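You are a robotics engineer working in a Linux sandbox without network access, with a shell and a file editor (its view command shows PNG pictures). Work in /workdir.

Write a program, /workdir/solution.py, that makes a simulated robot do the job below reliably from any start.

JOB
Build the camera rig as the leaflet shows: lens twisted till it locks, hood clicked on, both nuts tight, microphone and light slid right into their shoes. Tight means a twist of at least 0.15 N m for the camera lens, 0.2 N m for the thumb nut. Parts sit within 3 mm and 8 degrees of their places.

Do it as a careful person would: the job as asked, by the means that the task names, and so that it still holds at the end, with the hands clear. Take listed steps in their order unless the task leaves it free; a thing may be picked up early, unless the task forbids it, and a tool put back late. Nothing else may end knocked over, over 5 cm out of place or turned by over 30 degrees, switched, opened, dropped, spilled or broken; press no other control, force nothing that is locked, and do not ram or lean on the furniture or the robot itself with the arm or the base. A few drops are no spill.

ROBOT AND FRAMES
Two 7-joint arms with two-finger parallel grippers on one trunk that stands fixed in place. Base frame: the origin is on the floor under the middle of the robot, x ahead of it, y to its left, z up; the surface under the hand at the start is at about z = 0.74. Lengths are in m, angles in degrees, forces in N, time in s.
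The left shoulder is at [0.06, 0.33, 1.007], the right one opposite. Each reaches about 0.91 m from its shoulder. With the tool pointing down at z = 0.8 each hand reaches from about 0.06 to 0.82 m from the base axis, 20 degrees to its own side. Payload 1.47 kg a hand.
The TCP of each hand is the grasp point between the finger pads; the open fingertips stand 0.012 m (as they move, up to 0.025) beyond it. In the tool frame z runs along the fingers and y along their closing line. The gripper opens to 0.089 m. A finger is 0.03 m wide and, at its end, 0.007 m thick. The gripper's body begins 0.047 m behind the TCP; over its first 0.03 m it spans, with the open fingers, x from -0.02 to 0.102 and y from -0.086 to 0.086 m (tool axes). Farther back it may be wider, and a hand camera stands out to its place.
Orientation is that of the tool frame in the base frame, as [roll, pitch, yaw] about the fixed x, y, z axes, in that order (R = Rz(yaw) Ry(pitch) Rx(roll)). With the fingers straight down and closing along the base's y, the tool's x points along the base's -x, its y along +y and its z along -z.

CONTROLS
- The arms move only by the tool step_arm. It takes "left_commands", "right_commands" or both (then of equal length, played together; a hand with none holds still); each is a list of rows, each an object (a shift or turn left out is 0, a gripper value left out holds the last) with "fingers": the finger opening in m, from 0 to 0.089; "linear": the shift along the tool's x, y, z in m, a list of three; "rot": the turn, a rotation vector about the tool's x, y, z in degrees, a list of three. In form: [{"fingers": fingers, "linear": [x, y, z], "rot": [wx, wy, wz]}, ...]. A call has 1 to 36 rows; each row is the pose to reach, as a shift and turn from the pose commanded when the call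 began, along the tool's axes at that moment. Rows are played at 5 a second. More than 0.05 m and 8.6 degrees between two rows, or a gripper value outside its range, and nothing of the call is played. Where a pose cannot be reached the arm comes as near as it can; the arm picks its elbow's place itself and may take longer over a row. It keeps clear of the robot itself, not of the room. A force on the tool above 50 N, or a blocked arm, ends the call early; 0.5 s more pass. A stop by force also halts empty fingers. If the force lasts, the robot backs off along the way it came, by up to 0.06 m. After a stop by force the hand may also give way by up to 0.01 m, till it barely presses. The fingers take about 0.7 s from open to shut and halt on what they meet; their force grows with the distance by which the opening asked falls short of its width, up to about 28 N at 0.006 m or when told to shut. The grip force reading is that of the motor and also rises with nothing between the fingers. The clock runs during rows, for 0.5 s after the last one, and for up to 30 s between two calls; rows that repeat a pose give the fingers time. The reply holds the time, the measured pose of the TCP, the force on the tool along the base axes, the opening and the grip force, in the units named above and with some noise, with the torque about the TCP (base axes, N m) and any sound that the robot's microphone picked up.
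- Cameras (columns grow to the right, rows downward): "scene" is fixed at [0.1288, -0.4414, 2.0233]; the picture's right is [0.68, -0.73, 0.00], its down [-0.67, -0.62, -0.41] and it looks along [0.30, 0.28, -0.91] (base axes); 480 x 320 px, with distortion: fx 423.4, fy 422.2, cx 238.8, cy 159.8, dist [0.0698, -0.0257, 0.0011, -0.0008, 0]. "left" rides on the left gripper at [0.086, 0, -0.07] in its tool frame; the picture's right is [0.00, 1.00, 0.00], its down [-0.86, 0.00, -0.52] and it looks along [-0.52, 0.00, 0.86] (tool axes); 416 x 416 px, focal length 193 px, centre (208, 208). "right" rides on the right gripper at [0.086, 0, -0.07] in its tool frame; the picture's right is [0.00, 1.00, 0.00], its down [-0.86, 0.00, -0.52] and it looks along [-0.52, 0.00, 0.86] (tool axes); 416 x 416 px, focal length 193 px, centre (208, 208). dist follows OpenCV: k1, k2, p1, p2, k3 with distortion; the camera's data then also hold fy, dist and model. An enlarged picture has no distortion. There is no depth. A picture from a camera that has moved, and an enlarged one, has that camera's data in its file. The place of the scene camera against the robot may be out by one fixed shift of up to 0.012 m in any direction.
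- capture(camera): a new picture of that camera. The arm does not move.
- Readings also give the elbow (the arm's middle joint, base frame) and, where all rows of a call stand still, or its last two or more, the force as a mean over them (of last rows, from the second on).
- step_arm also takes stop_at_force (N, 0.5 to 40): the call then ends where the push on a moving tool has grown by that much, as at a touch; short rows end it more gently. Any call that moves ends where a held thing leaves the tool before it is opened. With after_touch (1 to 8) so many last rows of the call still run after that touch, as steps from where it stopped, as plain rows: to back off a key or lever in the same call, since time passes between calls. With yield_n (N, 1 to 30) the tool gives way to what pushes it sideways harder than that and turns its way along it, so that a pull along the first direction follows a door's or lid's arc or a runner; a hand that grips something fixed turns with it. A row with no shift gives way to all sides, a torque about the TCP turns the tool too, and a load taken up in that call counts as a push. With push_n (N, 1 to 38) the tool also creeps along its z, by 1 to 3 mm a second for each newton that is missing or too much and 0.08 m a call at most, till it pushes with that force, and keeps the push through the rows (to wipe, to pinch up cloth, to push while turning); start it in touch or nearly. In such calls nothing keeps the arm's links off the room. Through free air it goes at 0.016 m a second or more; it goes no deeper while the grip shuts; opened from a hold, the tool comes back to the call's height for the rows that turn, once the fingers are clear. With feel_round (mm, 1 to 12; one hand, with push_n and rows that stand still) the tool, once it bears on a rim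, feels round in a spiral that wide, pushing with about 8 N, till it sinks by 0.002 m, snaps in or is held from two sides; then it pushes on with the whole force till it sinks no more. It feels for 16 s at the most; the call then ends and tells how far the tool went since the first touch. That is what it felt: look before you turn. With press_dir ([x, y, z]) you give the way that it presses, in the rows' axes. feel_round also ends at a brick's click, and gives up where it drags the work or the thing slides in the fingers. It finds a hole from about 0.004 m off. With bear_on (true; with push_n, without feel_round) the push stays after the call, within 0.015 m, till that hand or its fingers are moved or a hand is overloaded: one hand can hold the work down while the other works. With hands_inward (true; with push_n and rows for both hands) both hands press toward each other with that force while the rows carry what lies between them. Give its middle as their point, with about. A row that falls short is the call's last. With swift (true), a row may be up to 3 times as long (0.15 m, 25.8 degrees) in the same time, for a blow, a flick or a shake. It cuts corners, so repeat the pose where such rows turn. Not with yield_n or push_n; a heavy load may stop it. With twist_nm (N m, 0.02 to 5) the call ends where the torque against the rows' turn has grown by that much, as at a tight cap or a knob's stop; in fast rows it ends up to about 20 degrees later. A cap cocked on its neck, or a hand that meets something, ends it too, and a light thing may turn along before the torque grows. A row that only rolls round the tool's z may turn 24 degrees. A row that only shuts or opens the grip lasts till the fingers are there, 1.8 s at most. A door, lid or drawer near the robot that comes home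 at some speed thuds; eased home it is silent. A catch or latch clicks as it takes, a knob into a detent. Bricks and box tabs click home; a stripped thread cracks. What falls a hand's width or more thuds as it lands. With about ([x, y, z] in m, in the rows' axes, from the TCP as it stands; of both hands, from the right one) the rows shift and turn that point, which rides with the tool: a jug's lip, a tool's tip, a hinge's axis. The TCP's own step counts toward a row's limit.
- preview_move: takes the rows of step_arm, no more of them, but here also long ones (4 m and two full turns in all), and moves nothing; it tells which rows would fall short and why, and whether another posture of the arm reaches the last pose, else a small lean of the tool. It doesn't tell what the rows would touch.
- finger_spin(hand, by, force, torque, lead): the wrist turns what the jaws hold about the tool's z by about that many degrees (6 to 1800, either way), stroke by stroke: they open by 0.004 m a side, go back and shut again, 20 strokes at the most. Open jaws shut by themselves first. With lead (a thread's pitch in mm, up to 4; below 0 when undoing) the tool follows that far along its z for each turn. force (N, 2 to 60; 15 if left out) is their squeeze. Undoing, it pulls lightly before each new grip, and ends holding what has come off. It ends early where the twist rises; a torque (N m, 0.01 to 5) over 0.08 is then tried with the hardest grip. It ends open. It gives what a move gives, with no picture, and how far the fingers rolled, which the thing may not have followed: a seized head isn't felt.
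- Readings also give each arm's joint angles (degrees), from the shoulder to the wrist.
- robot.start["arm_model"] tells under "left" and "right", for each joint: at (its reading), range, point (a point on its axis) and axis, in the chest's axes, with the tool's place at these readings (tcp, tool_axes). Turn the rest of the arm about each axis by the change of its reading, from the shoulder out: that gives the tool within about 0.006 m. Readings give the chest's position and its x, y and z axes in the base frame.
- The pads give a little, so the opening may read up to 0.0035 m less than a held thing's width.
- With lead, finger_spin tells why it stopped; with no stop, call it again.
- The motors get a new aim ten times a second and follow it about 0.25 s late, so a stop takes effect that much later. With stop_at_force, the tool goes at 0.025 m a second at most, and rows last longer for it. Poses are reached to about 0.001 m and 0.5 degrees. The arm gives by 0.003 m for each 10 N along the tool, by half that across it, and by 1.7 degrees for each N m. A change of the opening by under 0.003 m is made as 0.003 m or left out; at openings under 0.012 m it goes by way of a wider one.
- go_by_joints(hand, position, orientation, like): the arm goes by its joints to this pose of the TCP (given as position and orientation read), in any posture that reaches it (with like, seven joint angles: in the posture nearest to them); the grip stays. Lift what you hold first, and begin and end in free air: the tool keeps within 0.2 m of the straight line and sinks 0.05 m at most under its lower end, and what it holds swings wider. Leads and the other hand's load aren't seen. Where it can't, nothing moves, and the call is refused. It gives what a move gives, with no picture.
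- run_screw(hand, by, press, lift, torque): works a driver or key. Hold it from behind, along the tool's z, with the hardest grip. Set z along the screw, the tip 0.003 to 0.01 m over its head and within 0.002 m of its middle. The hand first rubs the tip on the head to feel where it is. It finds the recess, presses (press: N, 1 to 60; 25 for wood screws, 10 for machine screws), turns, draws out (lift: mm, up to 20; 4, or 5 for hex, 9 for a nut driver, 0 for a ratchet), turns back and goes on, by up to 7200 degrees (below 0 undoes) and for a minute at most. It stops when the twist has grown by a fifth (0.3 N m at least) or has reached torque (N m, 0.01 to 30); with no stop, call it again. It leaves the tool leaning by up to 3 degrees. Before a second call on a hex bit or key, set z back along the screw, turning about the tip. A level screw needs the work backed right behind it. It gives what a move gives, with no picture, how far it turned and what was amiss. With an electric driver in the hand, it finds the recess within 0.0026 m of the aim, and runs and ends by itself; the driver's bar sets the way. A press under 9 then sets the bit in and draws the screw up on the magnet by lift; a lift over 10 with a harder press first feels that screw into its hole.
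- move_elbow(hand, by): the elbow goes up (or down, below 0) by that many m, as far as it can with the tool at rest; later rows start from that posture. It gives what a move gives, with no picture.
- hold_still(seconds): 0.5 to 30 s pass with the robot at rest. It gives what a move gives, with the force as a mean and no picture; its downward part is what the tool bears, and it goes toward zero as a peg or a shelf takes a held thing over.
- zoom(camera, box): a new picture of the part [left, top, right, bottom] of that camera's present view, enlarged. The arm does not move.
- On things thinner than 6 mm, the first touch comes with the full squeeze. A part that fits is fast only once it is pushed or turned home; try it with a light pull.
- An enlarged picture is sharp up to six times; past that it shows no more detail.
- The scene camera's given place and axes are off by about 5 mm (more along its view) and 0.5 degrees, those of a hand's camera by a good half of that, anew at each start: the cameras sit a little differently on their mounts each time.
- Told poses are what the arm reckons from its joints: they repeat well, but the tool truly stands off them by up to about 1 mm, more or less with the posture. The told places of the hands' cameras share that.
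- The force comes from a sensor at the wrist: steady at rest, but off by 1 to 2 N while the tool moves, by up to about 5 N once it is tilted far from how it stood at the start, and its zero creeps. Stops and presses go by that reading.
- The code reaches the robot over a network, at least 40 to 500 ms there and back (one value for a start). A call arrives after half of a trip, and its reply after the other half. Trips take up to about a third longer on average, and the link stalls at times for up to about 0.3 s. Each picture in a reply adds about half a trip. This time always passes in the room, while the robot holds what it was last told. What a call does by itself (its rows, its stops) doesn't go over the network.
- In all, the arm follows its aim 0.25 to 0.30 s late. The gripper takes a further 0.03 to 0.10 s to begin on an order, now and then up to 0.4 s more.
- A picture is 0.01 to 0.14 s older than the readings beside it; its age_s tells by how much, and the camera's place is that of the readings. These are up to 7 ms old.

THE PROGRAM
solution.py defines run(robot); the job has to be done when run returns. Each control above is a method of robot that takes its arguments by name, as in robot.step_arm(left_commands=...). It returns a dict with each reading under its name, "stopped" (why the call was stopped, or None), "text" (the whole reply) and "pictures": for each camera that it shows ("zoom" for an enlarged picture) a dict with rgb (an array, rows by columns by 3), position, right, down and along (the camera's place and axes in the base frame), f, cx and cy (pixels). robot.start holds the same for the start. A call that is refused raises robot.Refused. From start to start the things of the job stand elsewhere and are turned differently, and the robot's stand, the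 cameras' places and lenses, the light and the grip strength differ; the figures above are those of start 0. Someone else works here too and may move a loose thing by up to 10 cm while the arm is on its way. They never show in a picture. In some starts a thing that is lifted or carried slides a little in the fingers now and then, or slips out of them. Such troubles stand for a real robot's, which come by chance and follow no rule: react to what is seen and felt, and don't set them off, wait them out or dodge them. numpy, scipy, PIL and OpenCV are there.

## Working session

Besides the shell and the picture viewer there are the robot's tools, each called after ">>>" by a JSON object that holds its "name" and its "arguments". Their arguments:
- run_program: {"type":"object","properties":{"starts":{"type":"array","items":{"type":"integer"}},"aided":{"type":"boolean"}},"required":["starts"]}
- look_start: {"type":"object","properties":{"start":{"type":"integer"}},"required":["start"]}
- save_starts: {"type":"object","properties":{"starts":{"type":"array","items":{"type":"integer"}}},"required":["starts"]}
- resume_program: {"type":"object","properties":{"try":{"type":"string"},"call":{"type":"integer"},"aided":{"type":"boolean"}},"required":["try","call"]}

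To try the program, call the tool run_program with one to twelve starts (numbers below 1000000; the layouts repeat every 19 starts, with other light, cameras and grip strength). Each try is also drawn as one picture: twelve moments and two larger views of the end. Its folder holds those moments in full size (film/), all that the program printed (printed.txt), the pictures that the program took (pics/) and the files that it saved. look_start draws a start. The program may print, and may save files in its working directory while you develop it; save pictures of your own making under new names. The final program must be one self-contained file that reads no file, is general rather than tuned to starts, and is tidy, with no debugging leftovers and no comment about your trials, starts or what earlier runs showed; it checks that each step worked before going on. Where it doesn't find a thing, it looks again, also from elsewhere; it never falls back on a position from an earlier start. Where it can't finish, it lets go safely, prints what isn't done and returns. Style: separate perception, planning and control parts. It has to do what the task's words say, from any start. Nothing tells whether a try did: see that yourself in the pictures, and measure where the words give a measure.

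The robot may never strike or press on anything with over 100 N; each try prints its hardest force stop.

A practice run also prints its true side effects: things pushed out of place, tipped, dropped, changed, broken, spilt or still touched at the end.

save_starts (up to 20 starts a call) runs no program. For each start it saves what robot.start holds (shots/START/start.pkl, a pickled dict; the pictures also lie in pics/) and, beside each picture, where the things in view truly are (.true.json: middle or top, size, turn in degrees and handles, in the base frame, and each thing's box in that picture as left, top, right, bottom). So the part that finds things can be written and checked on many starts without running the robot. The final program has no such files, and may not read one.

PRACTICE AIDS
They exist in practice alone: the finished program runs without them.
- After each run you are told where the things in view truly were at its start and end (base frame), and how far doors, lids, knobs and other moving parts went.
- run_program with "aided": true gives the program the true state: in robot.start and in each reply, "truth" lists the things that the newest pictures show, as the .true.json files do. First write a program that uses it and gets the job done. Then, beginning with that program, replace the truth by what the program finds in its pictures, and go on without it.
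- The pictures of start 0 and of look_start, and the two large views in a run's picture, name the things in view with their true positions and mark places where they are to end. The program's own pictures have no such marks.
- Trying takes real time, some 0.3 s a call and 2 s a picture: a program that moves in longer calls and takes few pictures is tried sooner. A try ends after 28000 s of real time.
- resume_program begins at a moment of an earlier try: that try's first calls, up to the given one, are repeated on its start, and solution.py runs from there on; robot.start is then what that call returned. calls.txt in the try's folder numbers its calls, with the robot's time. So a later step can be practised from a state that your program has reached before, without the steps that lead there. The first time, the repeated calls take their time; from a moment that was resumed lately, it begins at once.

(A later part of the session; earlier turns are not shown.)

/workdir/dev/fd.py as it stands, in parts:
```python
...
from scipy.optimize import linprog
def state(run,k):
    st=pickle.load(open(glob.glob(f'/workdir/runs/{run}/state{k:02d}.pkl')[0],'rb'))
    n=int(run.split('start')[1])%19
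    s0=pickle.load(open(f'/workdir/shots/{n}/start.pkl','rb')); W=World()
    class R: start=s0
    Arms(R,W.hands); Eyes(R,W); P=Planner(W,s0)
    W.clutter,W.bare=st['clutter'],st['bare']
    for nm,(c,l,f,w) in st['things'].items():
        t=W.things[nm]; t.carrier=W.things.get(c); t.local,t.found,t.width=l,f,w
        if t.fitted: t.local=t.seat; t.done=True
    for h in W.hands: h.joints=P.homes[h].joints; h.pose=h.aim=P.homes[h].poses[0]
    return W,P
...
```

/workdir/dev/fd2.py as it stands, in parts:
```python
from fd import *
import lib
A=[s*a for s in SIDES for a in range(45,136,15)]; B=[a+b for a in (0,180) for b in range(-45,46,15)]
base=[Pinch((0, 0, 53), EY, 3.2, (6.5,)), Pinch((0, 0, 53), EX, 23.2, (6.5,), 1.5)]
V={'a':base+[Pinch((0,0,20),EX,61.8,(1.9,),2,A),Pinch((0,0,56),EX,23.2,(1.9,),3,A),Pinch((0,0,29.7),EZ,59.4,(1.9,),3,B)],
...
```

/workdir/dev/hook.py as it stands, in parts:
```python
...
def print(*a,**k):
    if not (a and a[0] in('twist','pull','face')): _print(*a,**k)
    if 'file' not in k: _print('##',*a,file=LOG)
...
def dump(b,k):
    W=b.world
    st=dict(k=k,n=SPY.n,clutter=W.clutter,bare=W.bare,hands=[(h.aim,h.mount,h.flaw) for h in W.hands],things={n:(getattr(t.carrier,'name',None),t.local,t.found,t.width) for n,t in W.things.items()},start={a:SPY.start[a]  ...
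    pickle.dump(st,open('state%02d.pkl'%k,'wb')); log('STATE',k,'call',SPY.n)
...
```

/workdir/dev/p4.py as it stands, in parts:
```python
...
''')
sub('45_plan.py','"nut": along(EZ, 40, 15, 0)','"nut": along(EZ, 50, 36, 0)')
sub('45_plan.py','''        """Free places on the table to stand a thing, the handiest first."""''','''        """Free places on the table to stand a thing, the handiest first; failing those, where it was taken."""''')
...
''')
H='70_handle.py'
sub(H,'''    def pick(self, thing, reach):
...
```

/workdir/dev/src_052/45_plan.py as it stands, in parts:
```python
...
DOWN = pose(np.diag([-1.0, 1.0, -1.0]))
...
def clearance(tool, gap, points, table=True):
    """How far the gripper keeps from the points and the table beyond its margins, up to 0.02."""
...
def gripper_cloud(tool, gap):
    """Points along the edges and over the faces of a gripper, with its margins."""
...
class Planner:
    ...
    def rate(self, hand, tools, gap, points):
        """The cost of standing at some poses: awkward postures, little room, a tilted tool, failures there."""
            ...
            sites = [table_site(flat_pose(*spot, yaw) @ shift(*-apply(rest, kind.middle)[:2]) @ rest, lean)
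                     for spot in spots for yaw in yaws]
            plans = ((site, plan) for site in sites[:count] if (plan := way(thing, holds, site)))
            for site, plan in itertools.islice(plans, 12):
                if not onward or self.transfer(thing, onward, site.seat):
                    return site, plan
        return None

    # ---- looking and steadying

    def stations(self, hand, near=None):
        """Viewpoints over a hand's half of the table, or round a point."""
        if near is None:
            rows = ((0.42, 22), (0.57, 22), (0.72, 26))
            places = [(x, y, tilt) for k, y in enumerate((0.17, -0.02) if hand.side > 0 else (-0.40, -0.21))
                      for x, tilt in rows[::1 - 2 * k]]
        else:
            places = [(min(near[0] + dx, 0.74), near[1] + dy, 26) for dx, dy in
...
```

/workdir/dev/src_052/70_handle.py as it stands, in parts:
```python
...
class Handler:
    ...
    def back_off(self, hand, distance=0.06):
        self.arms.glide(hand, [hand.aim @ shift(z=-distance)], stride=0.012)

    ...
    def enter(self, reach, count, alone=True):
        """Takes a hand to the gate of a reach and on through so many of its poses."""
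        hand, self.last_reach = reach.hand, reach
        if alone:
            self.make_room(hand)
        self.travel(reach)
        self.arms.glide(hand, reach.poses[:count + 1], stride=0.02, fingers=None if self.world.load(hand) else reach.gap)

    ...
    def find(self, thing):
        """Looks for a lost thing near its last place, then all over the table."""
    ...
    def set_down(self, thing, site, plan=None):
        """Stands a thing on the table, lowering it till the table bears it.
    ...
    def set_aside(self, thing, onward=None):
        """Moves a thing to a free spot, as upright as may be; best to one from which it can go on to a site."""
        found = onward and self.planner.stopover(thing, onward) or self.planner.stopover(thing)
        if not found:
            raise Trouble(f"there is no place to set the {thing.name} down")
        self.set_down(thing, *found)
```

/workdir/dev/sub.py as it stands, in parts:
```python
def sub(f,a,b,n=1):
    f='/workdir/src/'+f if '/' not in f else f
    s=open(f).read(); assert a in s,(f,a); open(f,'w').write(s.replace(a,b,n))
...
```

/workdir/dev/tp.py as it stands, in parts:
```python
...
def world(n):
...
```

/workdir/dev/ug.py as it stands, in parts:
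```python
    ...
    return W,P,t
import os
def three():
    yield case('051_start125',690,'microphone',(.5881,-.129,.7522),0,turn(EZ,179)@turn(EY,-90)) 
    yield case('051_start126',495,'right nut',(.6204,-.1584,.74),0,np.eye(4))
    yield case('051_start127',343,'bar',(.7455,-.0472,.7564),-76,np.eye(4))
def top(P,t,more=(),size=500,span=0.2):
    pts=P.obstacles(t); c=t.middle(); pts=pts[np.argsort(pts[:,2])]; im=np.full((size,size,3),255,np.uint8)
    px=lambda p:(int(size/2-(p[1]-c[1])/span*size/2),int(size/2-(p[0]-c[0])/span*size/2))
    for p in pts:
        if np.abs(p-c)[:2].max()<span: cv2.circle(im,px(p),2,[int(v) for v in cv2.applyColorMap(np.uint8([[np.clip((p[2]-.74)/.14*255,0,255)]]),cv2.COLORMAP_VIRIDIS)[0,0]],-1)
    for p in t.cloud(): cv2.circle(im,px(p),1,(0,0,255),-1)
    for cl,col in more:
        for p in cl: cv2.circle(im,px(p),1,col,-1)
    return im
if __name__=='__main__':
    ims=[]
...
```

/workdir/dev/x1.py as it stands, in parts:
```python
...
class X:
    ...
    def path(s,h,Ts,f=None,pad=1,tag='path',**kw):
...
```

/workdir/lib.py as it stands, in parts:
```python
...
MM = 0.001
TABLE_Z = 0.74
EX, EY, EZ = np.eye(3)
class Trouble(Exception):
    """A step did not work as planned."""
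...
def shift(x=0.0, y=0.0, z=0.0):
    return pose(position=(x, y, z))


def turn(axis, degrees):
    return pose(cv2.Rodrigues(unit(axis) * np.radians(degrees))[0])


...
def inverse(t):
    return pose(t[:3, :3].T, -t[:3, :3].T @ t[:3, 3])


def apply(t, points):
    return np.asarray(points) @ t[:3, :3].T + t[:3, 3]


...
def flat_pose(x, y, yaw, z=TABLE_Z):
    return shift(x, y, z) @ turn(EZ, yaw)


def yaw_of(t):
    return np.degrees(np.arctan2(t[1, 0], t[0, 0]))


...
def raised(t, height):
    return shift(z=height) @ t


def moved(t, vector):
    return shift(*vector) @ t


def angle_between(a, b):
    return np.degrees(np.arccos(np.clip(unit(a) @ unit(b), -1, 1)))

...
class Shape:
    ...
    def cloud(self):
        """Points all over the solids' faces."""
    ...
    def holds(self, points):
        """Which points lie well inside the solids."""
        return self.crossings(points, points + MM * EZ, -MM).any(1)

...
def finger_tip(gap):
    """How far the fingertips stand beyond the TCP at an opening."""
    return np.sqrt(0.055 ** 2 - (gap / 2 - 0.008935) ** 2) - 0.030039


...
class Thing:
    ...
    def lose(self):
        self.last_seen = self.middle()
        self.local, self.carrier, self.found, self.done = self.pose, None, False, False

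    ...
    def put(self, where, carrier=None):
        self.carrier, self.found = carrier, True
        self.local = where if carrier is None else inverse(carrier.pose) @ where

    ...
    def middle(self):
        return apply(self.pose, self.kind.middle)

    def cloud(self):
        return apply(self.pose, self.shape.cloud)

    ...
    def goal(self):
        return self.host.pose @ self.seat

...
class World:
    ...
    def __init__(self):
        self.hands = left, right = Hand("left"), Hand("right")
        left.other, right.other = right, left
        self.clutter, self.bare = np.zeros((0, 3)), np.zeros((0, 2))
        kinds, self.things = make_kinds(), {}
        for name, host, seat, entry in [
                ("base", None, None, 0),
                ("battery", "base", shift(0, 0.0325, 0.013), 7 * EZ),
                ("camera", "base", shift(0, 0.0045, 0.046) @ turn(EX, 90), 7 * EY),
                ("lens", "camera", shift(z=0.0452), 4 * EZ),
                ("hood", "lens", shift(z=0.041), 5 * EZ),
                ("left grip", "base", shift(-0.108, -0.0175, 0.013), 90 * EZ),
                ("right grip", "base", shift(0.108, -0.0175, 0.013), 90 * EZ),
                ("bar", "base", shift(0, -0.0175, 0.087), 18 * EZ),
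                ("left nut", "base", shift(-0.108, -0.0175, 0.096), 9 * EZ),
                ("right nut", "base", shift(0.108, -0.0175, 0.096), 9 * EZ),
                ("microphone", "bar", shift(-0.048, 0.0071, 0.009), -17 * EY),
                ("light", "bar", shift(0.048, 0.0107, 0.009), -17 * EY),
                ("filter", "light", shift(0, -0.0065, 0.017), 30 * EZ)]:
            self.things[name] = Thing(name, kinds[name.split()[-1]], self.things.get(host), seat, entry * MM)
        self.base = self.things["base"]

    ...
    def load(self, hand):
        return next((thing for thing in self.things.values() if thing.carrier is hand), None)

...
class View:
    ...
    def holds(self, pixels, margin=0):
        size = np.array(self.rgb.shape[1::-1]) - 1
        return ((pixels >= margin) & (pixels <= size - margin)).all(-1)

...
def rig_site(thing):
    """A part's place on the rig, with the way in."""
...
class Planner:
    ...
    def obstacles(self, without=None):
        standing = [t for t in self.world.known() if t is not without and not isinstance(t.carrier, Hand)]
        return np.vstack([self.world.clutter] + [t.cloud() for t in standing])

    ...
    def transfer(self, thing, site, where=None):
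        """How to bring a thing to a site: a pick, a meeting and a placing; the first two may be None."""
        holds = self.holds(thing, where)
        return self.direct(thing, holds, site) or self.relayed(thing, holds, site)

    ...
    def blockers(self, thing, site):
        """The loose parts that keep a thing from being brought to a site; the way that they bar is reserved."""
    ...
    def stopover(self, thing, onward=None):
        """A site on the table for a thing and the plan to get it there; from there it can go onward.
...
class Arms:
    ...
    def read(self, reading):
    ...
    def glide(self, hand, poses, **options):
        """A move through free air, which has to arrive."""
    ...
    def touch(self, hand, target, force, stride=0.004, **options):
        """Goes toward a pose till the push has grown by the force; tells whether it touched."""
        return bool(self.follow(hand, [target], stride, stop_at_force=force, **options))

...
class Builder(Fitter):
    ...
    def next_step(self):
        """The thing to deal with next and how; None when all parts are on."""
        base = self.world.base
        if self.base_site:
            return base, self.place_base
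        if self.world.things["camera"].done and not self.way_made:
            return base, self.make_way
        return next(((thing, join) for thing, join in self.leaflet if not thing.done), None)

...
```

View /workdir/pics/m.png

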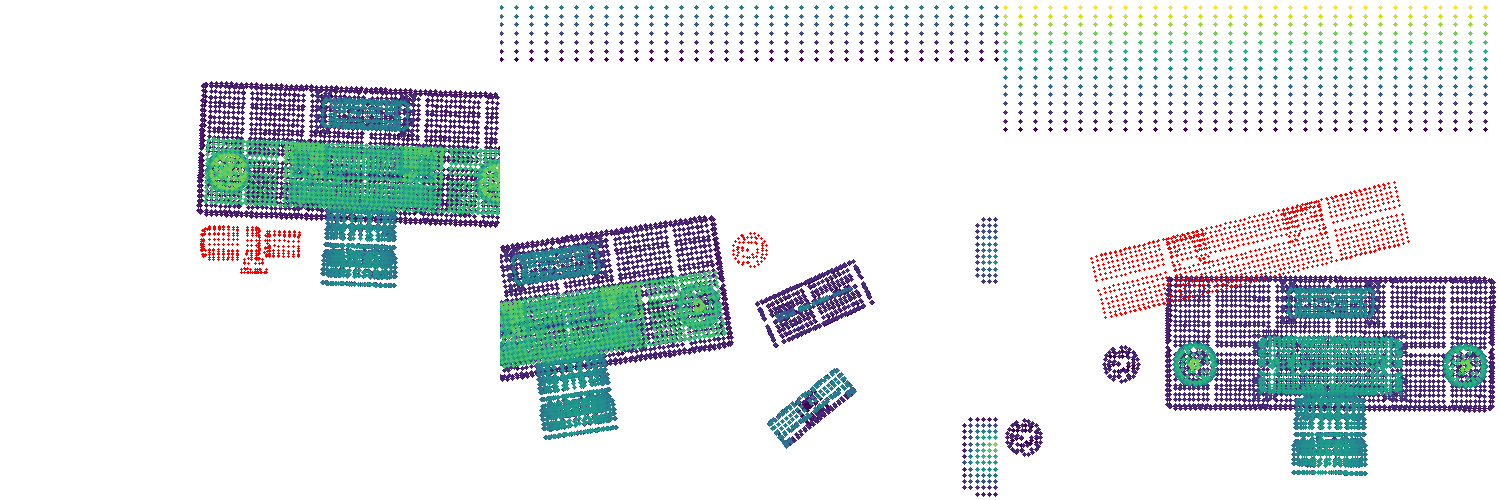

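```bash
cd /workdir/dev; ls ../runs | grep -E '^05[01]' | tr '\n' ' '; ls ../runs/051_start123; cat > dr.py <<'E'
# offline: random fallen parts; which can be taken
from ug import *
ORDER=['place_base','battery','camera','make_way','lens','hood','left grip','right grip','bar','left nut','right nut','microphone','light','filter']
def fallen(run,name,count,seed):
    W,P=state(run,ORDER.index(name)); t=W.things[name]; rng=np.random.default_rng(seed)
    if not t.known or t.fitted: return
    a,b=t.middle(),apply(t.goal(),t.kind.middle); t.last_seen=a
    if name=='filter': W.clutter=np.vstack([W.clutter,t.cloud()[t.cloud()[:,2]<TABLE_Z+0.02]])
    pts=P.obstacles(t); tree=cKDTree(pts); k=0
    rests=t.kind.rests[bool(t.kind.holder):]
    if name=='filter': rests=rests[:1]
    while k<count:
        p=a+(b-a)*rng.uniform(0,1)+rng.normal(0,0.025,3); rest=rests[rng.integers(len(rests))]; d=turn(EZ,rng.uniform(0,360))[:3,0]
        for s in np.arange(0,0.15,0.006):
            w=flat_pose(*(p+s*d)[:2],rng.uniform(0,360) if s==0 else yaw)@shift(*-apply(rest,t.kind.middle)[:2])@rest
            if s==0: yaw=yaw_of(w@inverse(rest))
            if tree.query(apply(w,t.kind.cloud[::2]))[0].min()>0.0035: break
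        else: continue
        w=moved(w,d*rng.exponential(0.01)*(s>0))
        if tree.query(apply(w,t.kind.cloud[::2]))[0].min()<0.003 or apply(w,t.kind.cloud)[:,0].max()>pts[:,0].max()-0.2: continue
        t.put(w); k+=1; yield W,P,t
def verdict(P,t):
    h=P.holds(t)
    if not h:
        P.reserved=np.zeros((0,3))
        return 'B' if P.blockers(t,rig_site(t)) else '-'
    if P.transfer(t,rig_site(t)): return 'D'
    P.reserved=np.zeros((0,3))
    if P.blockers(t,rig_site(t)): return 'B'
    return 'S' if P.stopover(t) else 'h'
if __name__=='__main__':
    n=int(sys.argv[1]); bad=[]
    for name in sys.argv[2].split(','):
        name=name.replace('_',' '); out=''; t0=time.time()
        for run in sys.argv[3:]:
            for W,P,t in fallen(run,name,n,1):
                v=verdict(P,t); out+=v
                if v in '-h': bad.append((run,name,t.pose))
            out+=' '
        print(name,out,'%.0f s'%(time.time()-t0),flush=True)
    pickle.dump(bad,open('/tmp/bad_%s.pkl'%sys.argv[2][:3],'wb'))
E
R="051_start123 051_start124 051_start128 051_start129 051_start130"
(timeout 560 python3 dr.py 4 battery,camera,lens,hood,left_grip $R > /tmp/a.txt 2>&1 &) ; timeout 560 python3 dr.py 4 bar,right_nut,microphone,light,filter $R; cat /tmp/a.txt
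```

```text
050_start42 050_start48 050_start60 050_start64 051_start123 051_start124 051_start125 051_start126 051_start127 051_start128 051_start129 051_start130 calls.txt
film
film.png
fit
log.txt
ov
pics
printed.txt
solution.py
state00.pkl
state01.pkl
state02.pkl
state03.pkl
state04.pkl
state05.pkl
state06.pkl
state07.pkl
state08.pkl
state09.pkl
state10.pkl
state11.pkl
state12.pkl
state13.pkl
state14.pkl
bar -D-- --D- ---D --D- -hDD  56 s
right nut ---- ---S --hD ---D ---D  150 s
microphone DDDD D-DD D-DD D-DD D-DD  13 s
light D-D- DDD- Dh-D DDDD DDDD  45 s
filter SSSS D-DD D-DD DSDD D-DD  51 s
battery DDDD DDDS DDDD DDDS DDDD  40 s
camera DDDD DDDD DDDD DDDD DDDD  12 s
lens DDDD DDDD DDDS DDDD DDDD  55 s
hood DDSD DDSD DDSD DDSD DDSD  64 s
left grip DDDD DDSD DD-D DDDD DDD-  67 s
```

```bash
cd /workdir/dev; cat > vb.py <<'E'
from dr import *
bad=pickle.load(open('/tmp/bad_bar.pkl','rb'))+pickle.load(open('/tmp/bad_bat.pkl','rb'))
pickle.dump(bad,open('bad.pkl','wb'))
ims=[]
for k,(run,name,w) in enumerate(bad):
    W,P=state(run,ORDER.index(name)); t=W.things[name]; t.put(w)
    im=top(P,t,size=500,span=0.17); im=cv2.resize(im,(220,220),interpolation=cv2.INTER_AREA); cv2.putText(im,f'{k} {name} {w[2,2]:.0f}',(2,14),0,0.5,(0,0,0),1); cv2.rectangle(im,(0,0),(219,219),(0,0,0)); ims.append(im)
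while len(ims)%8: ims.append(ims[0]*0)
cv2.imwrite('/workdir/pics/m.png',np.vstack([np.hstack(ims[k:k+8]) for k in range(0,len(ims),8)]))
E
python3 vb.py
```

```text
Still running in the background as job /tmp/bash_jobs.1000/7691edec4ace (pid 16169).
```

View /workdir/pics/m.png

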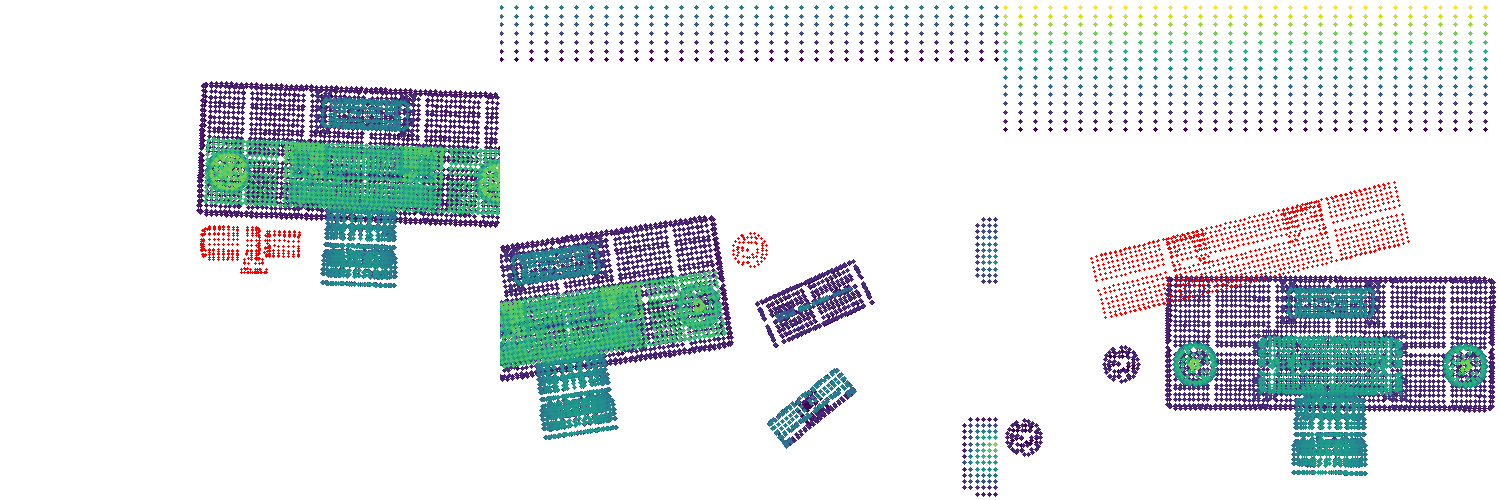

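```bash
kill -- -$(cat /tmp/bash_jobs.1000/7691edec4ace/pid); cat /tmp/bash_jobs.1000/7691edec4ace/stderr | tail -3; cd /workdir/dev; cat ../src/40_kin.py; ps aux --sort=-%cpu | head -4 | cut -c1-150
```

```text
# ======================================================================================
# Planning: arm kinematics
# ======================================================================================

def rotations(axis, angles):
    """A stack of rotations about the y axis (1) or the z axis (2); angles in radians."""
    c, s = np.cos(angles), np.sin(angles)
    r = np.zeros(np.shape(angles) + (3, 3))
    i, j = (2, 0) if axis == 1 else (0, 1)
    r[..., axis, axis] = 1
    r[..., i, i] = r[..., j, j] = c
    r[..., j, i], r[..., i, j] = s, -s
    return r


class Kinematics:
    """Forward and closed-form inverse kinematics of one arm; the last joint is the free one."""

    UPPER = np.array([0.0525, 0, 0.293])
    FORE = np.array([-0.0775, 0, 0.3425])
    HAND = np.array([-0.076, 0, 0.2468])
    TOOL = np.diag([-1.0, -1.0, 1.0])

    def __init__(self, start, hand):
        model = start["arm_model"][hand]
        self.shoulder = np.array(start["chest position"]) + model["point"][0]
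        self.limits = np.array(model["range"], float)
        self.side = 1.0 if hand == "left" else -1.0
        self.signs = np.where(np.arange(7) % 2 == 0, np.sign(model["axis"][0][2]), 1.0)

    def forward(self, joints):
        """The tool's pose, and the places of the shoulder, the elbow and the wrist."""
        q = np.radians(joints) * self.signs
        r = rotations(2, q[0]) @ rotations(1, q[1]) @ rotations(2, q[2])
        elbow = self.shoulder + r @ self.UPPER
        r = r @ rotations(1, q[3])
        wrist = elbow + r @ self.FORE
        r = r @ rotations(2, q[4]) @ rotations(1, q[5])
        tool = pose(r @ rotations(2, q[6]) @ self.TOOL, wrist + r @ self.HAND)
        return tool, np.array([self.shoulder, elbow, wrist])

    def postures(self, tool):
        """All postures that reach a pose, and how awkward each is."""
        q7 = np.radians(np.arange(-172.0, 173.0, 2.0))
        r6 = tool[:3, :3] @ self.TOOL @ rotations(2, -q7)
        span = tool[:3, 3] - r6 @ self.HAND - self.shoulder
        a, b = np.linalg.norm(self.UPPER), np.linalg.norm(self.FORE)
        bend = (np.sum(span ** 2, 1) - a * a - b * b) / (2 * a * b)
        from_other = np.linalg.norm((span + 2 * self.shoulder * EY)[:, :2], axis=1)
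        keep = (np.abs(bend) < 0.985) & (from_other > 0.22)
        q7, r6, u, bend = q7[keep], r6[keep], unit(span[keep]), np.arccos(bend[keep])
        q4 = bend + np.arctan2(*self.UPPER[::2]) - np.arctan2(*self.FORE[::2])
        r4 = rotations(1, q4)
        u3 = unit(self.UPPER + r4 @ self.FORE)
        v3 = np.cross(EY, u3)
        along, across = np.sum(r4[:, :, 2] * u3, 1), np.sum(r4[:, :, 2] * v3, 1)
        y6 = r6[:, :, 1]
        lean = np.sum(y6 * u, 1)
        e1 = unit(y6 - lean[:, None] * u)
        c = -along * lean / (across * np.sqrt(np.maximum(1 - lean ** 2, 1e-12)))
        s = np.sqrt(np.maximum(1 - c ** 2, 0))
        found, costs = [], []
        for way in (1, -1):
            v = c[:, None] * e1 + way * s[:, None] * np.cross(u, e1)
            r3 = np.stack([u, v, np.cross(u, v)], 2) @ np.stack([u3, v3, np.cross(u3, v3)], 1)
            wrist = np.swapaxes(r3 @ r4, 1, 2) @ r6
            q5 = np.arctan2(-wrist[:, 0, 1], wrist[:, 1, 1])
            q6 = np.arctan2(-wrist[:, 2, 0], wrist[:, 2, 2])
            level = unit(np.cross(EZ, u))
            swivel = np.degrees(np.arctan2(r3[:, 2, 1], np.sum(r3[:, :, 1] * level, 1)))
            for flip in (1, -1):
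                q2 = flip * np.arccos(np.clip(r3[:, 2, 2], -1, 1))
                q1 = np.arctan2(flip * r3[:, 1, 2], flip * r3[:, 0, 2])
                q3 = np.arctan2(flip * r3[:, 2, 1], -flip * r3[:, 2, 0])
                q = np.degrees(np.column_stack([q1, q2, q3, q4, q5, q6, q7])) * self.signs
                room = np.minimum(q - self.limits[:, 0], self.limits[:, 1] - q)
                good = (np.abs(c) < 1) & (room.min(1) > 4) & (np.abs(swivel) < 100)
                cost = (((swivel + self.side * 10) / 50) ** 2 + (q[:, 2] / 130) ** 2 + (q[:, 4] / 130) ** 2
                        + np.sum((np.maximum(35 - room, 0) / 20) ** 2, 1)
                        + (np.maximum(35 - np.degrees(bend), 0) / 15) ** 2
                        + (np.maximum(20 - q[:, 5], 0) / 40) ** 2)
                found.append(q[good])
                costs.append(cost[good])
        return np.vstack(found), np.concatenate(costs)

    @staticmethod
    def leap(a, b):
        """The largest turn between two postures; the first and third joint may undo each other where they line up."""
        step, bend = b - a, np.radians((a[1] + b[1]) / 2)
        step[[0, 2]] = step[0] + step[2] * np.cos(bend), step[2] * np.sin(bend)
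        return np.abs(step).max()

    def best(self, tool, near=None, weight=1.0):
        """The most comfortable posture for a pose and its cost; None if there is none."""
        q, cost = self.postures(tool)
        if not len(q):
            return None, np.inf
        moved = 0 if near is None else weight * np.sum(((q - near) / 150) ** 2, 1)
        k = np.argmin(cost + moved)
        return q[k], cost[k]

USER       PID %CPU %MEM    VSZ   RSS TTY      STAT START   TIME COMMAND
agent    16172  100  0.0      0     0 ?        Z    09:03   9:47 [python3.13] <defunct>
root     11842  0.5  0.0      0     0 ?        I    03:26   1:46 [kdamond.0]
root         1  0.4  0.3  67744 15592 ?        S<Ll Dec25   4:39 /process_api --firecracker-init --addr 0.0.0.0:2024 --max-ws-buffer-size 32768 --bloc
```

```bash
cd /workdir/dev; python3 - <<'E'
s=open('ug.py').read()
s=s.replace("[int(v) for v in cv2.applyColorMap(np.uint8([[np.clip((p[2]-.74)/.14*255,0,255)]]),cv2.COLORMAP_VIRIDIS)[0,0]]","LUT[int(min(max((p[2]-.74)/.14*255,0),255))]")
s=s.replace("import os\n","import os\nLUT=cv2.applyColorMap(np.arange(256,dtype=np.uint8)[:,None],cv2.COLORMAP_VIRIDIS)[:,0].tolist()\n")
s=s.replace("pts=pts[np.argsort(pts[:,2])]; im","pts=pts[np.abs(pts-c)[:,:2].max(1)<span]; pts=pts[np.argsort(pts[:,2])]; im")
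open('ug.py','w').write(s)
s=open('fd.py').read()
s=s.replace("def state(run,k):","import lib\nlib.make_kinds=functools.cache(lib.make_kinds)\ndef state(run,k):")
open('fd.py','w').write(s)
E
time timeout 200 python3 vb.py
```

```text
real	0m2.846s
user	0m2.882s
sys	0m0.108s
```

View /workdir/pics/m.png

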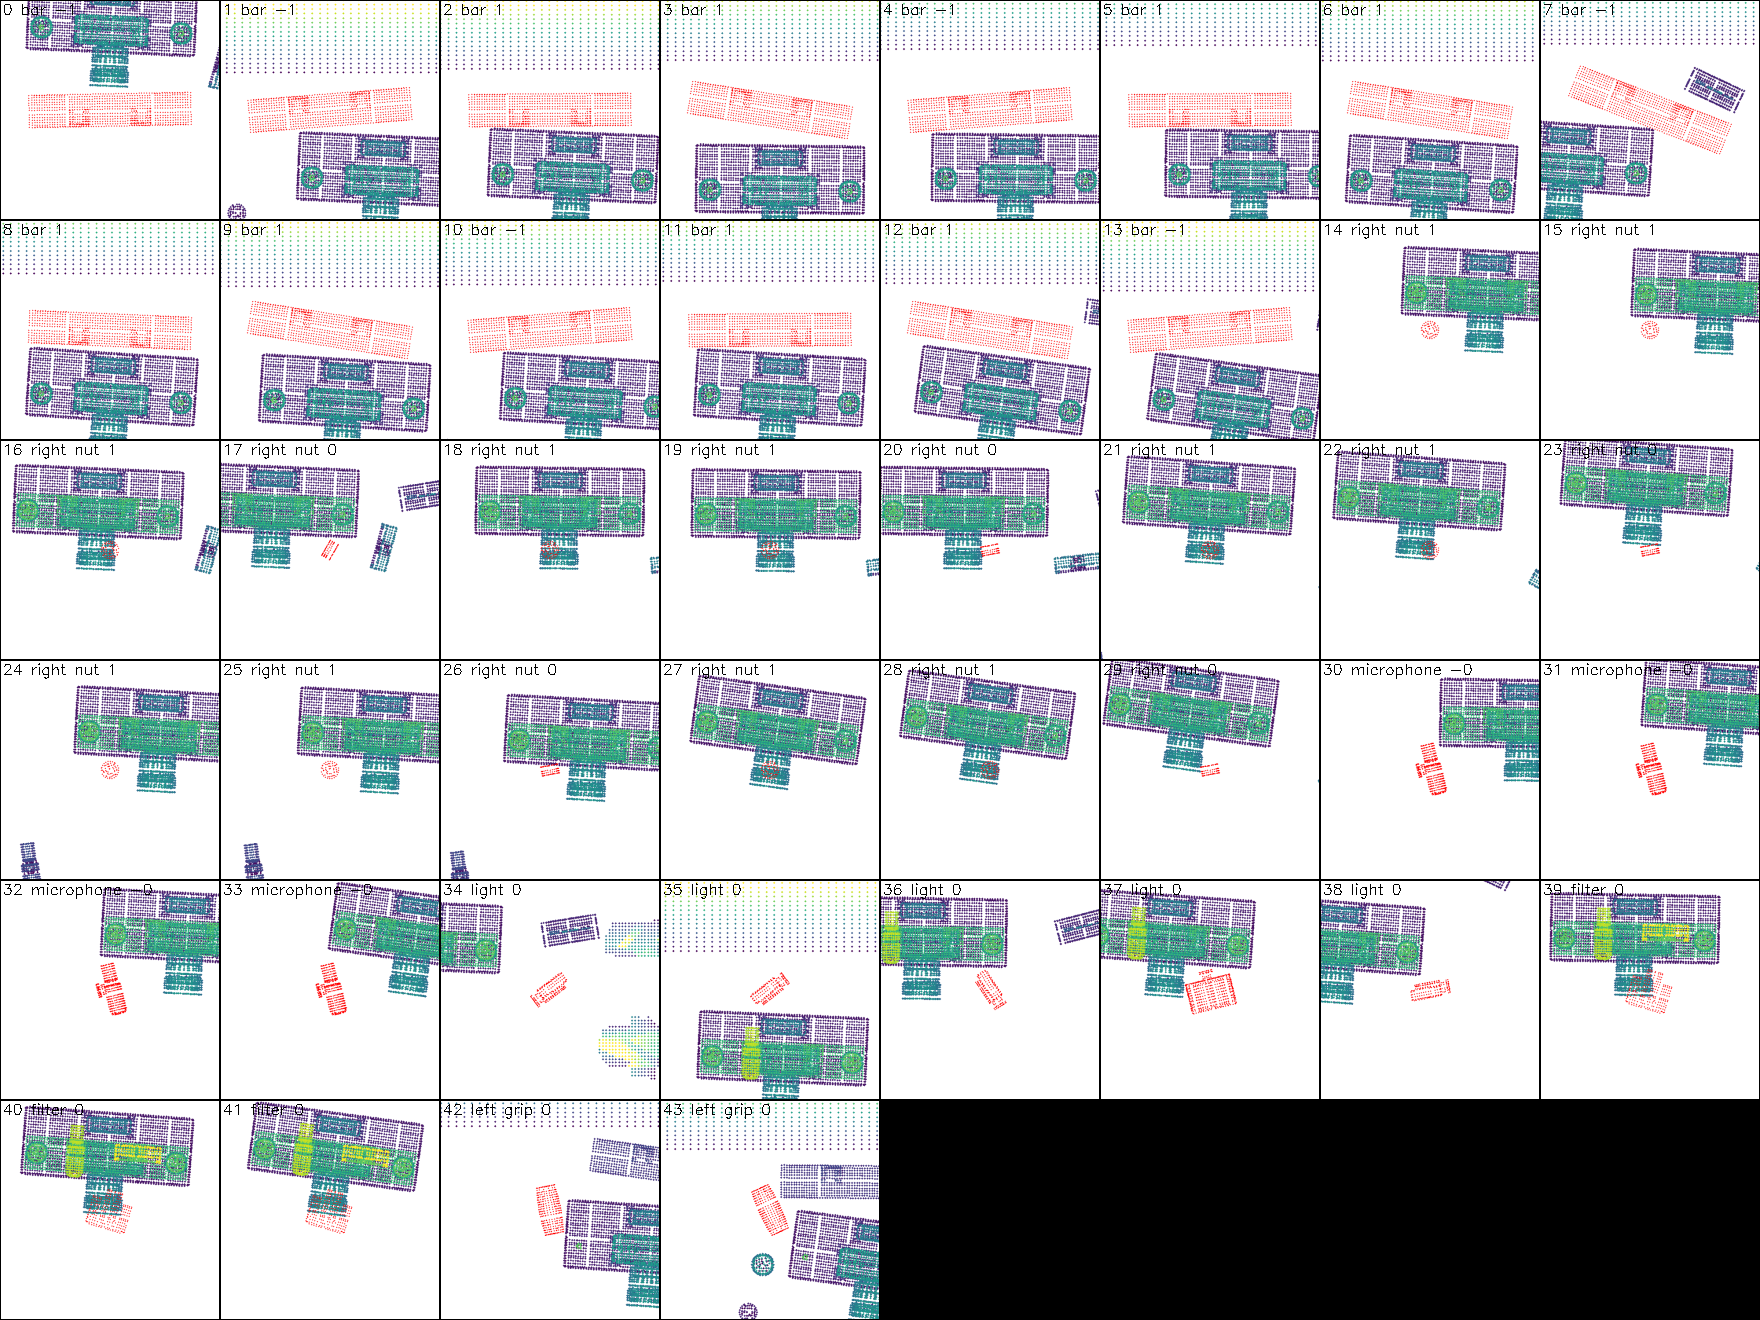

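```bash
cd /workdir/runs; for f in 0[3-5]*/log.txt; do grep -a -B3 -A0 -E "^## .*(slipped)" $f | grep -a -E "^[0-9]+ t|^##" | tail -n +1 | awk -v f=${f%/*} '{if($1=="##") print f, prev, "|", $0; else prev=substr($0,1,110)}'; done | cut -c1-200
```

```text
037_start7 59 t113 lined_up>carry>glide    r [ 603.6 -120.8  845.6] F[ 0.2  0.  -0.3] g0.0 stopped in row 7 (right hand): | ## battery: it slipped
038_start5 101 t208 lined_up>carry>glide    r [ 698.4 -124.8  925.2] F[-0.1 -0.9 -0.4] g0.0 stopped in row 23 (right hand | ## camera: it slipped
038_start7 56 t108 bring>pick>glide    r [ 522.  -116.7  818.7] F[ 0.3 -0.2 -0.3] g0.0 stopped in row 5 (right hand): the | ## battery: it slipped
039_start11 59 t97 lined_up>carry>glide    r [ 752.  -353.6  844.3] F[-0.4  0.5  0.1] g0.0 stopped in row 9 (right hand):  | ## battery: it slipped
039_start11 454 t1042 bring>pick>glide    r [626.2  12.5 800.3] F[ 0.1 -0.3 -0.4] g0.0 stopped in row 5 (right hand): the  | ## right nut: it slipped
039_start12 59 t97 lined_up>carry>glide    r [ 460.5 -259.3  864.3] F[-0.1 -0.1  0. ] g0.0 stopped in row 5 (right hand):  | ## battery: it slipped
039_start2 75 t133 bring>pick>glide    l [ 477.4 -160.1  819.5] F[-0.1  0.4  0.1] g0.0 stopped in row 5 (left hand): the  | ## battery: it slipped
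039_start2 380 t733 lined_up>carry>glide    l [554.8 152.5 849.3] F[-0.2  0.1  0.3] g0.0 stopped in row 5 (left hand): th | ## left nut: it slipped
039_start4 453 t1244 lined_up>carry>glide    r [ 617.  -333.2  930.4] F[-0.6 -1.   0.7] g0.0 stopped in row 6 (right hand | ## filter: it slipped
039_start6 350 t785 set_down>carry>glide    l [466.9 -90.7 817.1] F[-0.63  0.9   0.07] g0.0 stopped in row 9 (left hand): | ## lens: it slipped
042_start20 59 t116 carry>gl>glide    r [549.1 -99.  834.3] F[0.7 0.4 0.1] g0.0 stopped in row 5 (right hand): the held th | ## battery: it slipped
042_start20 362 t730 back_off>gl>glide    r [603.5  -1.4 939.4] F[0.3 0.4 0. ] g48.4   | ## left nut: it slipped
042_start22 226 t495 back_off>gl>glide    l [ 463.7 -123.7  816.7] F[-0.7  0.5 -2.8] g79.9   | ## hood: it slipped
042_start24 168 t320 carry>gl>drop    l [612.1 -79.7 795.1] F[-0.66  0.49 -0.71] g65.3   | ## lens: it slipped
042_start24 253 t485 back_off>gl>glide    r [540.4 -78.9 823.2] F[ 0.1 -0.5  0.2] g78.4   | ## hood: it slipped
042_start24 300 t578 carry>gl>glide    l [ 515.  -253.9  817.8] F[-0.45  0.34 -0.18] g0.0   | ## hood: the hood slipped out of the fingers
042_start25 166 t368 carry>gl>drop    l [581.2 -34.4 793.1] F[ 0.46  0.   -0.25] g65.3   | ## lens: it slipped
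042_start25 232 t514 carry>gl>drop    l [542.8 -38.3 791.5] F[0.35 0.07 0.22] g69.5   | ## hood: it slipped
042_start26 114 t206 back_off>gl>glide    l [622.8 -59.6 888.9] F[ 0.3  0.  -0.6] g65.6   | ## camera: it slipped
042_start26 189 t404 carry>gl>drop    l [ 535.4 -123.9  794.5] F[ 0.56 -0.29 -0.64] g65.6   | ## lens: it slipped
042_start26 310 t629 back_off>gl>glide    l [ 477.5 -124.2  840.8] F[ 0.2 -0.2 -0.3] g79.9   | ## hood: it slipped
042_start27 445 t1148 carry>gl>drop    r [589.2 -48.9 934. ] F[ 0.19 -0.6  -0.18] g37.2   | ## microphone: it slipped
042_start27 520 t1303 back_off>gl>glide    r [ 590.2 -143.8  936.2] F[ 0.3 -0.5  0. ] g88.3   | ## light: it slipped
042_start29 176 t340 carry>gl>drop    r [480.1 -58.1 792.5] F[0.64 1.51 0.63] g68.4   | ## hood: it slipped
042_start30 59 t128 carry>gl>glide    r [ 709.9 -223.4  849.3] F[ 0.18  0.5  -0.12] g0.0 stopped in row 24 (right hand): t | ## battery: it slipped
042_start30 396 t875 carry>gl>drop    r [ 734.8 -272.7  866. ] F[0.39 0.25 0.19] g61.6   | ## bar: it slipped
043_start21 232 t446 carry>gl>drop    r [ 419.3 -129.7  810.7] F[ 0.67 -0.85  0.37] g70.4   | ## hood: it slipped
043_start21 411 t810 carry>gl>drop    l [560.2 129.8 870.3] F[-0.15 -0.29  0.23] g40.9  ['heard: thud'] | ## left nut: it slipped
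043_start21 575 t1394 carry>gl>drop    r [ 577.8 -233.5  899.2] F[0.32 0.53 0.56] g16.7   | ## filter: it slipped
043_start24 222 t416 carry>gl>drop    l [578.8 -80.9 931.2] F[-0.48  0.75 -0.37] g70.0  ['heard: thud'] | ## hood: it slipped
043_start25 489 t1338 carry>gl>drop    r [444.4 153.2 817.3] F[0.18 0.27 1.01] g39.3   | ## microphone: it slipped
043_start26 350 t702 carry>gl>drop    r [517.3 125.1 823. ] F[ 0.24 -0.32 -0.5 ] g40.5   | ## left nut: it slipped
043_start26 463 t1192 carry>gl>drop    r [598.9 -70.2 989. ] F[-0.4  -0.71 -0.37] g39.2  ['heard: thud, thud'] | ## microphone: it slipped
043_start26 538 t1342 carry>gl>drop    r [ 510.7 -280.4  840.4] F[-0.49 -0.28 -0.58] g84.5   | ## light: it slipped
043_start26 615 t1489 carry>gl>drop    r [ 566.1 -300.4  888.7] F[-0.68 -0.54 -0.8 ] g16.7   | ## filter: it slipped
043_start32 464 t1218 carry>gl>drop    r [518.4  40.1 838.4] F[ 0.51 -0.94 -0.49] g39.1   | ## microphone: it slipped
043_start32 548 t1373 carry>gl>drop    r [ 569.1 -269.7  837.7] F[ 0.31 -0.94 -0.54] g83.6   | ## light: it slipped
043_start32 626 t1534 carry>gl>drop    r [ 702.  -290.1  923.7] F[ 0.33 -0.76 -0.34] g16.7   | ## filter: it slipped
043_start33 434 t868 carry>gl>drop    r [516.1 108.9 858. ] F[ 0.73 -0.09 -0.11] g40.3   | ## left nut: it slipped
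043_start34 193 t364 carry>gl>drop    l [ 486.4 -113.5  950.6] F[ 0.09  0.67 -0.47] g72.2  ['heard: thud'] | ## hood: it slipped
043_start34 386 t765 carry>gl>drop    l [590.  127.5 840.8] F[-0.73  0.46 -0.27] g40.2   | ## left nut: it slipped
043_start37 192 t402 carry>gl>drop    l [ 484.6 -127.7  808. ] F[ 0.1  -0.15  0.29] g71.3   | ## hood: it slipped
043_start37 274 t575 carry>gl>glide    l [659.8  66.  947.9] F[0.2 0.  0.5] g0.0 stopped in row 14 (left hand): the held t | ## left grip: it slipped
043_start37 438 t1050 carry>gl>glide    r [581.4 117.6 882.2] F[ 0.1 -0.6 -0.3] g0.0 stopped in row 6 (right hand): the he | ## right nut: it slipped
043_start37 515 t1333 carry>gl>drop    r [508.9 131.5 830.4] F[-0.39  0.01 -0.21] g39.1   | ## microphone: it slipped
045_start46 59 t138 lined_up>carry>glide    r [ 654.1 -107.7  890.8] F[-0.2  0.3  0.7] g0.0 stopped in row 26 (right hand) | ## battery: it slipped
045_start50 342 t722 lined_up>carry>glide    l [577.9 202.3 845.2] F[-0.1 -0.1  0.5] g0.0 stopped in row 6 (left hand): th | ## left nut: it slipped
046_start48 103 t205 lined_up>carry>glide    l [601.2  -8.7 862. ] F[-0.11 -0.11 -0.74] g0.0 stopped in row 19 (left hand) | ## camera: it slipped
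046_start54 302 t645 lined_up>carry>glide    r [612.  -93.8 938.6] F[-0.7 -0.7  0.9] g0.0 stopped in row 17 (right hand):  | ## left grip: it slipped
046_start55 151 t321 lined_up>carry>glide    l [ 495.2 -132.9  810.6] F[0.2 0.2 0.4] g0.0 stopped in row 10 (left hand): t | ## lens: it slipped
046_start55 538 t1406 bring>pick>glide    r [ 644.  -307.3  845.2] F[ 0.3 -0.3 -0.3] g0.0 stopped in row 5 (right hand): t | ## filter: it slipped
047_start60 60 t114 carry>gl>drop    r [ 359.  -102.4  845.3] F[-0.04  0.09 -0.51] g36.5   | ## battery: it slipped
047_start60 201 t377 carry>gl>drop    l [ 484.9 -124.3  809.7] F[-0.81  0.24  0.  ] g67.5   | ## lens: it slipped
047_start60 503 t1252 carry>gl>drop    r [468.1  52.3 838.2] F[ 0.03  0.77 -0.59] g39.0   | ## microphone: it slipped
047_start60 591 t1417 carry>gl>drop    r [ 547.9 -287.7  840.2] F[-0.27  0.81 -0.6 ] g84.5   | ## light: it slipped
047_start60 653 t1550 carry>gl>drop    r [ 652.3 -283.7  922.8] F[ 0.02  0.79 -0.53] g16.6  ['heard: thud'] | ## filter: it slipped
047_start64 60 t109 carry>gl>drop    r [ 541.6 -117.1  825.4] F[-0.35 -0.01  0.04] g36.4   | ## battery: it slipped
047_start64 168 t328 carry>gl>drop    l [ 484.5 -130.6  808.9] F[ 0.22 -0.14 -0.26] g67.6   | ## lens: it slipped
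047_start64 320 t608 carry>gl>drop    r [581.   68.2 909.5] F[-0.98  0.35  0.21] g44.8  ['heard: thud'] | ## right grip: it slipped
047_start64 489 t1230 carry>gl>drop    r [601.9 -83.9 990.1] F[-0.77 -0.2  -0.48] g39.2   | ## microphone: it slipped
047_start64 630 t1523 carry>gl>drop    r [ 572.4 -285.   899.7] F[0.65 0.04 0.03] g16.8  ['heard: thud'] | ## filter: it slipped
047_start65 60 t105 carry>gl>drop    r [ 496.5 -278.5  888.9] F[ 0.09 -0.06  0.16] g36.5  ['heard: thud'] | ## battery: it slipped
047_start65 318 t570 carry>gl>drop    r [716.9 -86.8 841. ] F[-0.94 -0.24 -0.32] g63.5   | ## bar: it slipped
047_start65 449 t1103 carry>gl>drop    r [420.6  47.3 815.6] F[-1.13 -0.49 -0.51] g39.1   | ## microphone: it slipped
047_start65 596 t1361 carry>gl>drop    r [ 654.8 -300.6  911.6] F[-1.09 -0.97  0.12] g16.8  ['heard: thud'] | ## filter: it slipped
049_start48 82 t168 take_hold>grip>set_fingers    r [ 655.2 -326.9  785.5] F[ 0.49 -0.23  1.19] g0.0 stopped in row 1 (rig | ## filter: it slipped
049_start60 82 t163 take_hold>grip>set_fingers    r [ 660.6 -259.3  772.8] F[-0.22 -0.29  1.39] g0.0 stopped in row 1 (rig | ## filter: it slipped
053_start201 86 t188 hand_over>carry>glide    l [481.7 -73.2 834.1] F[-1.   0.4  0.4] g0.0 stopped in row 6 (left hand): th | ## camera: it slipped
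053_start201 113 t248 hand_over>carry>glide    l [483.1 -60.5 844.7] F[-0.7  0.   0.8] g0.0 stopped in row 7 (left hand): t | ## camera: it slipped
```

```bash
cd /workdir; python3 - <<'E'
import sys; sys.path.insert(0,'dev')
from sub import *
sub('45_plan.py','''    # ---- looking and steadying
''','''    def draws(self, thing):
        """Level steps that take a thing over free table without coming closer to others, the roomiest first."""
        cloud, taken, bare = thing.cloud(), cKDTree(self.obstacles(thing)), cKDTree(self.world.bare)
        options = []
        for heading, length in itertools.product(range(0, 360, 30), (0.03, 0.06)):
            step = length * turn(EZ, heading)[:3, 0]
            rooms = [np.minimum(taken.query(cloud + s * step)[0], 0.06) for s in np.linspace(0, 1, 9)]
            if (np.min(rooms) > min(rooms[0].min(), 0.005) - MM and rooms[-1].mean() > rooms[0].mean()
                    and bare.query((cloud + step)[:, :2])[0].max() < 0.005):
                options.append((rooms[-1].min() + rooms[-1].mean(), step))
        return [step for _, step in sorted(options, key=lambda o: -o[0])]

    def dragging(self, thing):
        """A reach for shut fingers onto the top of a thing, and a step by which they can draw it into the open."""
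        cloud, points, middle = thing.cloud(), self.obstacles(thing), thing.middle()
        points = points[np.linalg.norm(points - middle, axis=1) < 0.35]
        tops = [p for p in cloud if p[2] > cloud[np.linalg.norm((cloud - p)[:, :2], axis=1) < 0.012, 2].max() - MM]
        tops = np.array(sorted(tops, key=lambda p: np.linalg.norm((p - middle)[:2])))
        options = []
        for top in tops[np.unique(np.round((tops - tops[0])[:, :2] / 0.02), axis=0, return_index=True)[1]]:
            for heading, tilt, roll in itertools.product(range(0, 360, 30), (10, 30, 50), range(0, 360, 90)):
                tool = turn(EZ, heading) @ turn(EY, tilt) @ turn(EZ, roll) @ DOWN
                corner = (*-np.sign(tool[2, :2].round(2)) * (0.012, 0.005), finger_tip(0))
                tool = moved(tool, top + 0.004 * EZ - apply(tool, corner))
                for hand in self.world.hands if clearance(tool, 0, cloud, False) > 0 else ():
                    options.append((self.rate(hand, [tool], 0, points) + 30 * np.linalg.norm((top - middle)[:2]), hand, tool))
        options = sorted((o for o in options if o[0] < np.inf), key=lambda o: o[0])[:40]
        for step, (_, hand, tool) in itertools.product(self.draws(thing), options):
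            if self.reach(hand, [moved(tool, step) @ shift(z=-0.06), moved(tool, step), tool], 0, points):
                if reach := self.reach(hand, [tool @ shift(z=-0.085), tool], 0, np.vstack([points, cloud])):
                    return reach, step
        return None

    # ---- looking and steadying
''')
sub('70_handle.py','''        if not found:
            raise Trouble(f"there is no place to set the {thing.name} down")
        self.set_down(thing, *found)''','''        if found:
            self.set_down(thing, *found)
        elif thing.carrier:
            raise Trouble(f"there is no place to set the {thing.name} down")
        else:
            self.drag_out(thing)

    def drag_out(self, thing):
        """Presses on a thing that lies too close to others to be taken, and draws it away from them."""
        found = self.planner.dragging(thing)
        if not found:
            raise Trouble(f"the {thing.name} can't be taken where it is")
        reach, step = found
        self.enter(reach, 2)
        if self.arms.touch(reach.hand, raised(reach.hand.aim, -0.012), 4, 0.002):
            self.arms.touch(reach.hand, moved(reach.hand.aim, step), 10)
        thing.lose()
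        self.arms.glide(reach.hand, [raised(reach.hand.aim, 0.006)])
        self.back_off(reach.hand)
        self.find(thing)''')
E
python3 build.py; cd dev; cat > dg.py <<'E'
from dr import *
bad=pickle.load(open('bad.pkl','rb'))
def cases():
    yield from three()
    for run,name,w in bad:
        W,P=state(run,ORDER.index(name)); t=W.things[name]; t.put(w); t.last_seen=t.middle(); yield W,P,t
ims=[]; sel=eval(sys.argv[1]) if len(sys.argv)>1 else range(99)
for k,(W,P,t) in enumerate(cases(),-3):
    if k not in sel: continue
    t0=time.time(); v=verdict(P,t); more=[]; txt=v
    if v in '-h':
        t0=time.time(); r=P.dragging(t); txt+=' none %d'%len(P.draws(t))
        if r:
            reach,step=r; more=[(gripper_cloud(reach.poses[-1],0)[::3],(160,160,160)),(t.cloud()+step,(255,0,255))]
            w=t.pose; dt=time.time()-t0; t.put(moved(w,step)); txt=v+' > '+verdict(P,t)+' %.0f'%angle_between(reach.poses[-1][:3,2],-EZ); t.put(w)
    print(k,t.name,txt,'%.0fs'%(time.time()-t0),flush=True)
    im=cv2.resize(top(P,t,more,size=500,span=0.17),(220,220),interpolation=cv2.INTER_AREA); cv2.putText(im,f'{k} {txt}',(2,14),0,0.5,(0,0,255),1); cv2.rectangle(im,(0,0),(219,219),(0,0,0)); ims.append(im)
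while len(ims)%8: ims.append(ims[0]*0)
cv2.imwrite('/workdir/pics/%s.png'%(sys.argv[2] if len(sys.argv)>2 else 'm'),np.vstack([np.hstack(ims[k:k+8]) for k in range(0,len(ims),8)]))
E
(timeout 500 python3 dg.py 'range(-3,44,2)' m > /tmp/a.txt 2>&1 &); timeout 500 python3 dg.py 'range(-2,44,2)' m2; sleep 20; cat /tmp/a.txt
```

```text
-2 right nut - > D 30 4s
0 bar - > D 10 25s
2 bar - > D 10 21s
4 bar - > D 10 27s
6 bar - > D 10 24s
8 bar - > D 10 25s
10 bar - > D 10 28s
12 bar - > D 10 28s
14 right nut - > D 10 5s
16 right nut - none 8 6s
18 right nut - none 12 6s
20 right nut - > S 10 6s
22 right nut - none 9 5s
24 right nut - > D 10 6s
26 right nut - > S 30 5s
28 right nut - none 12 5s
30 microphone - > D 10 5s
32 microphone - > D 10 6s
34 light - > - 10 4s
36 light - > - 10 6s
38 light - > D 10 4s
40 filter - > D 10 16s
42 left grip - > D 10 2s
-3 microphone - > D 10 6s
-1 bar - > D 30 31s
1 bar - > D 10 25s
3 bar - > D 10 22s
5 bar - > D 10 20s
7 bar - > D 10 28s
9 bar - > - 10 27s
11 bar - > D 10 21s
13 bar h > D 10 26s
15 right nut - > D 10 5s
17 right nut - > S 10 3s
19 right nut - none 14 5s
21 right nut - none 16 5s
```

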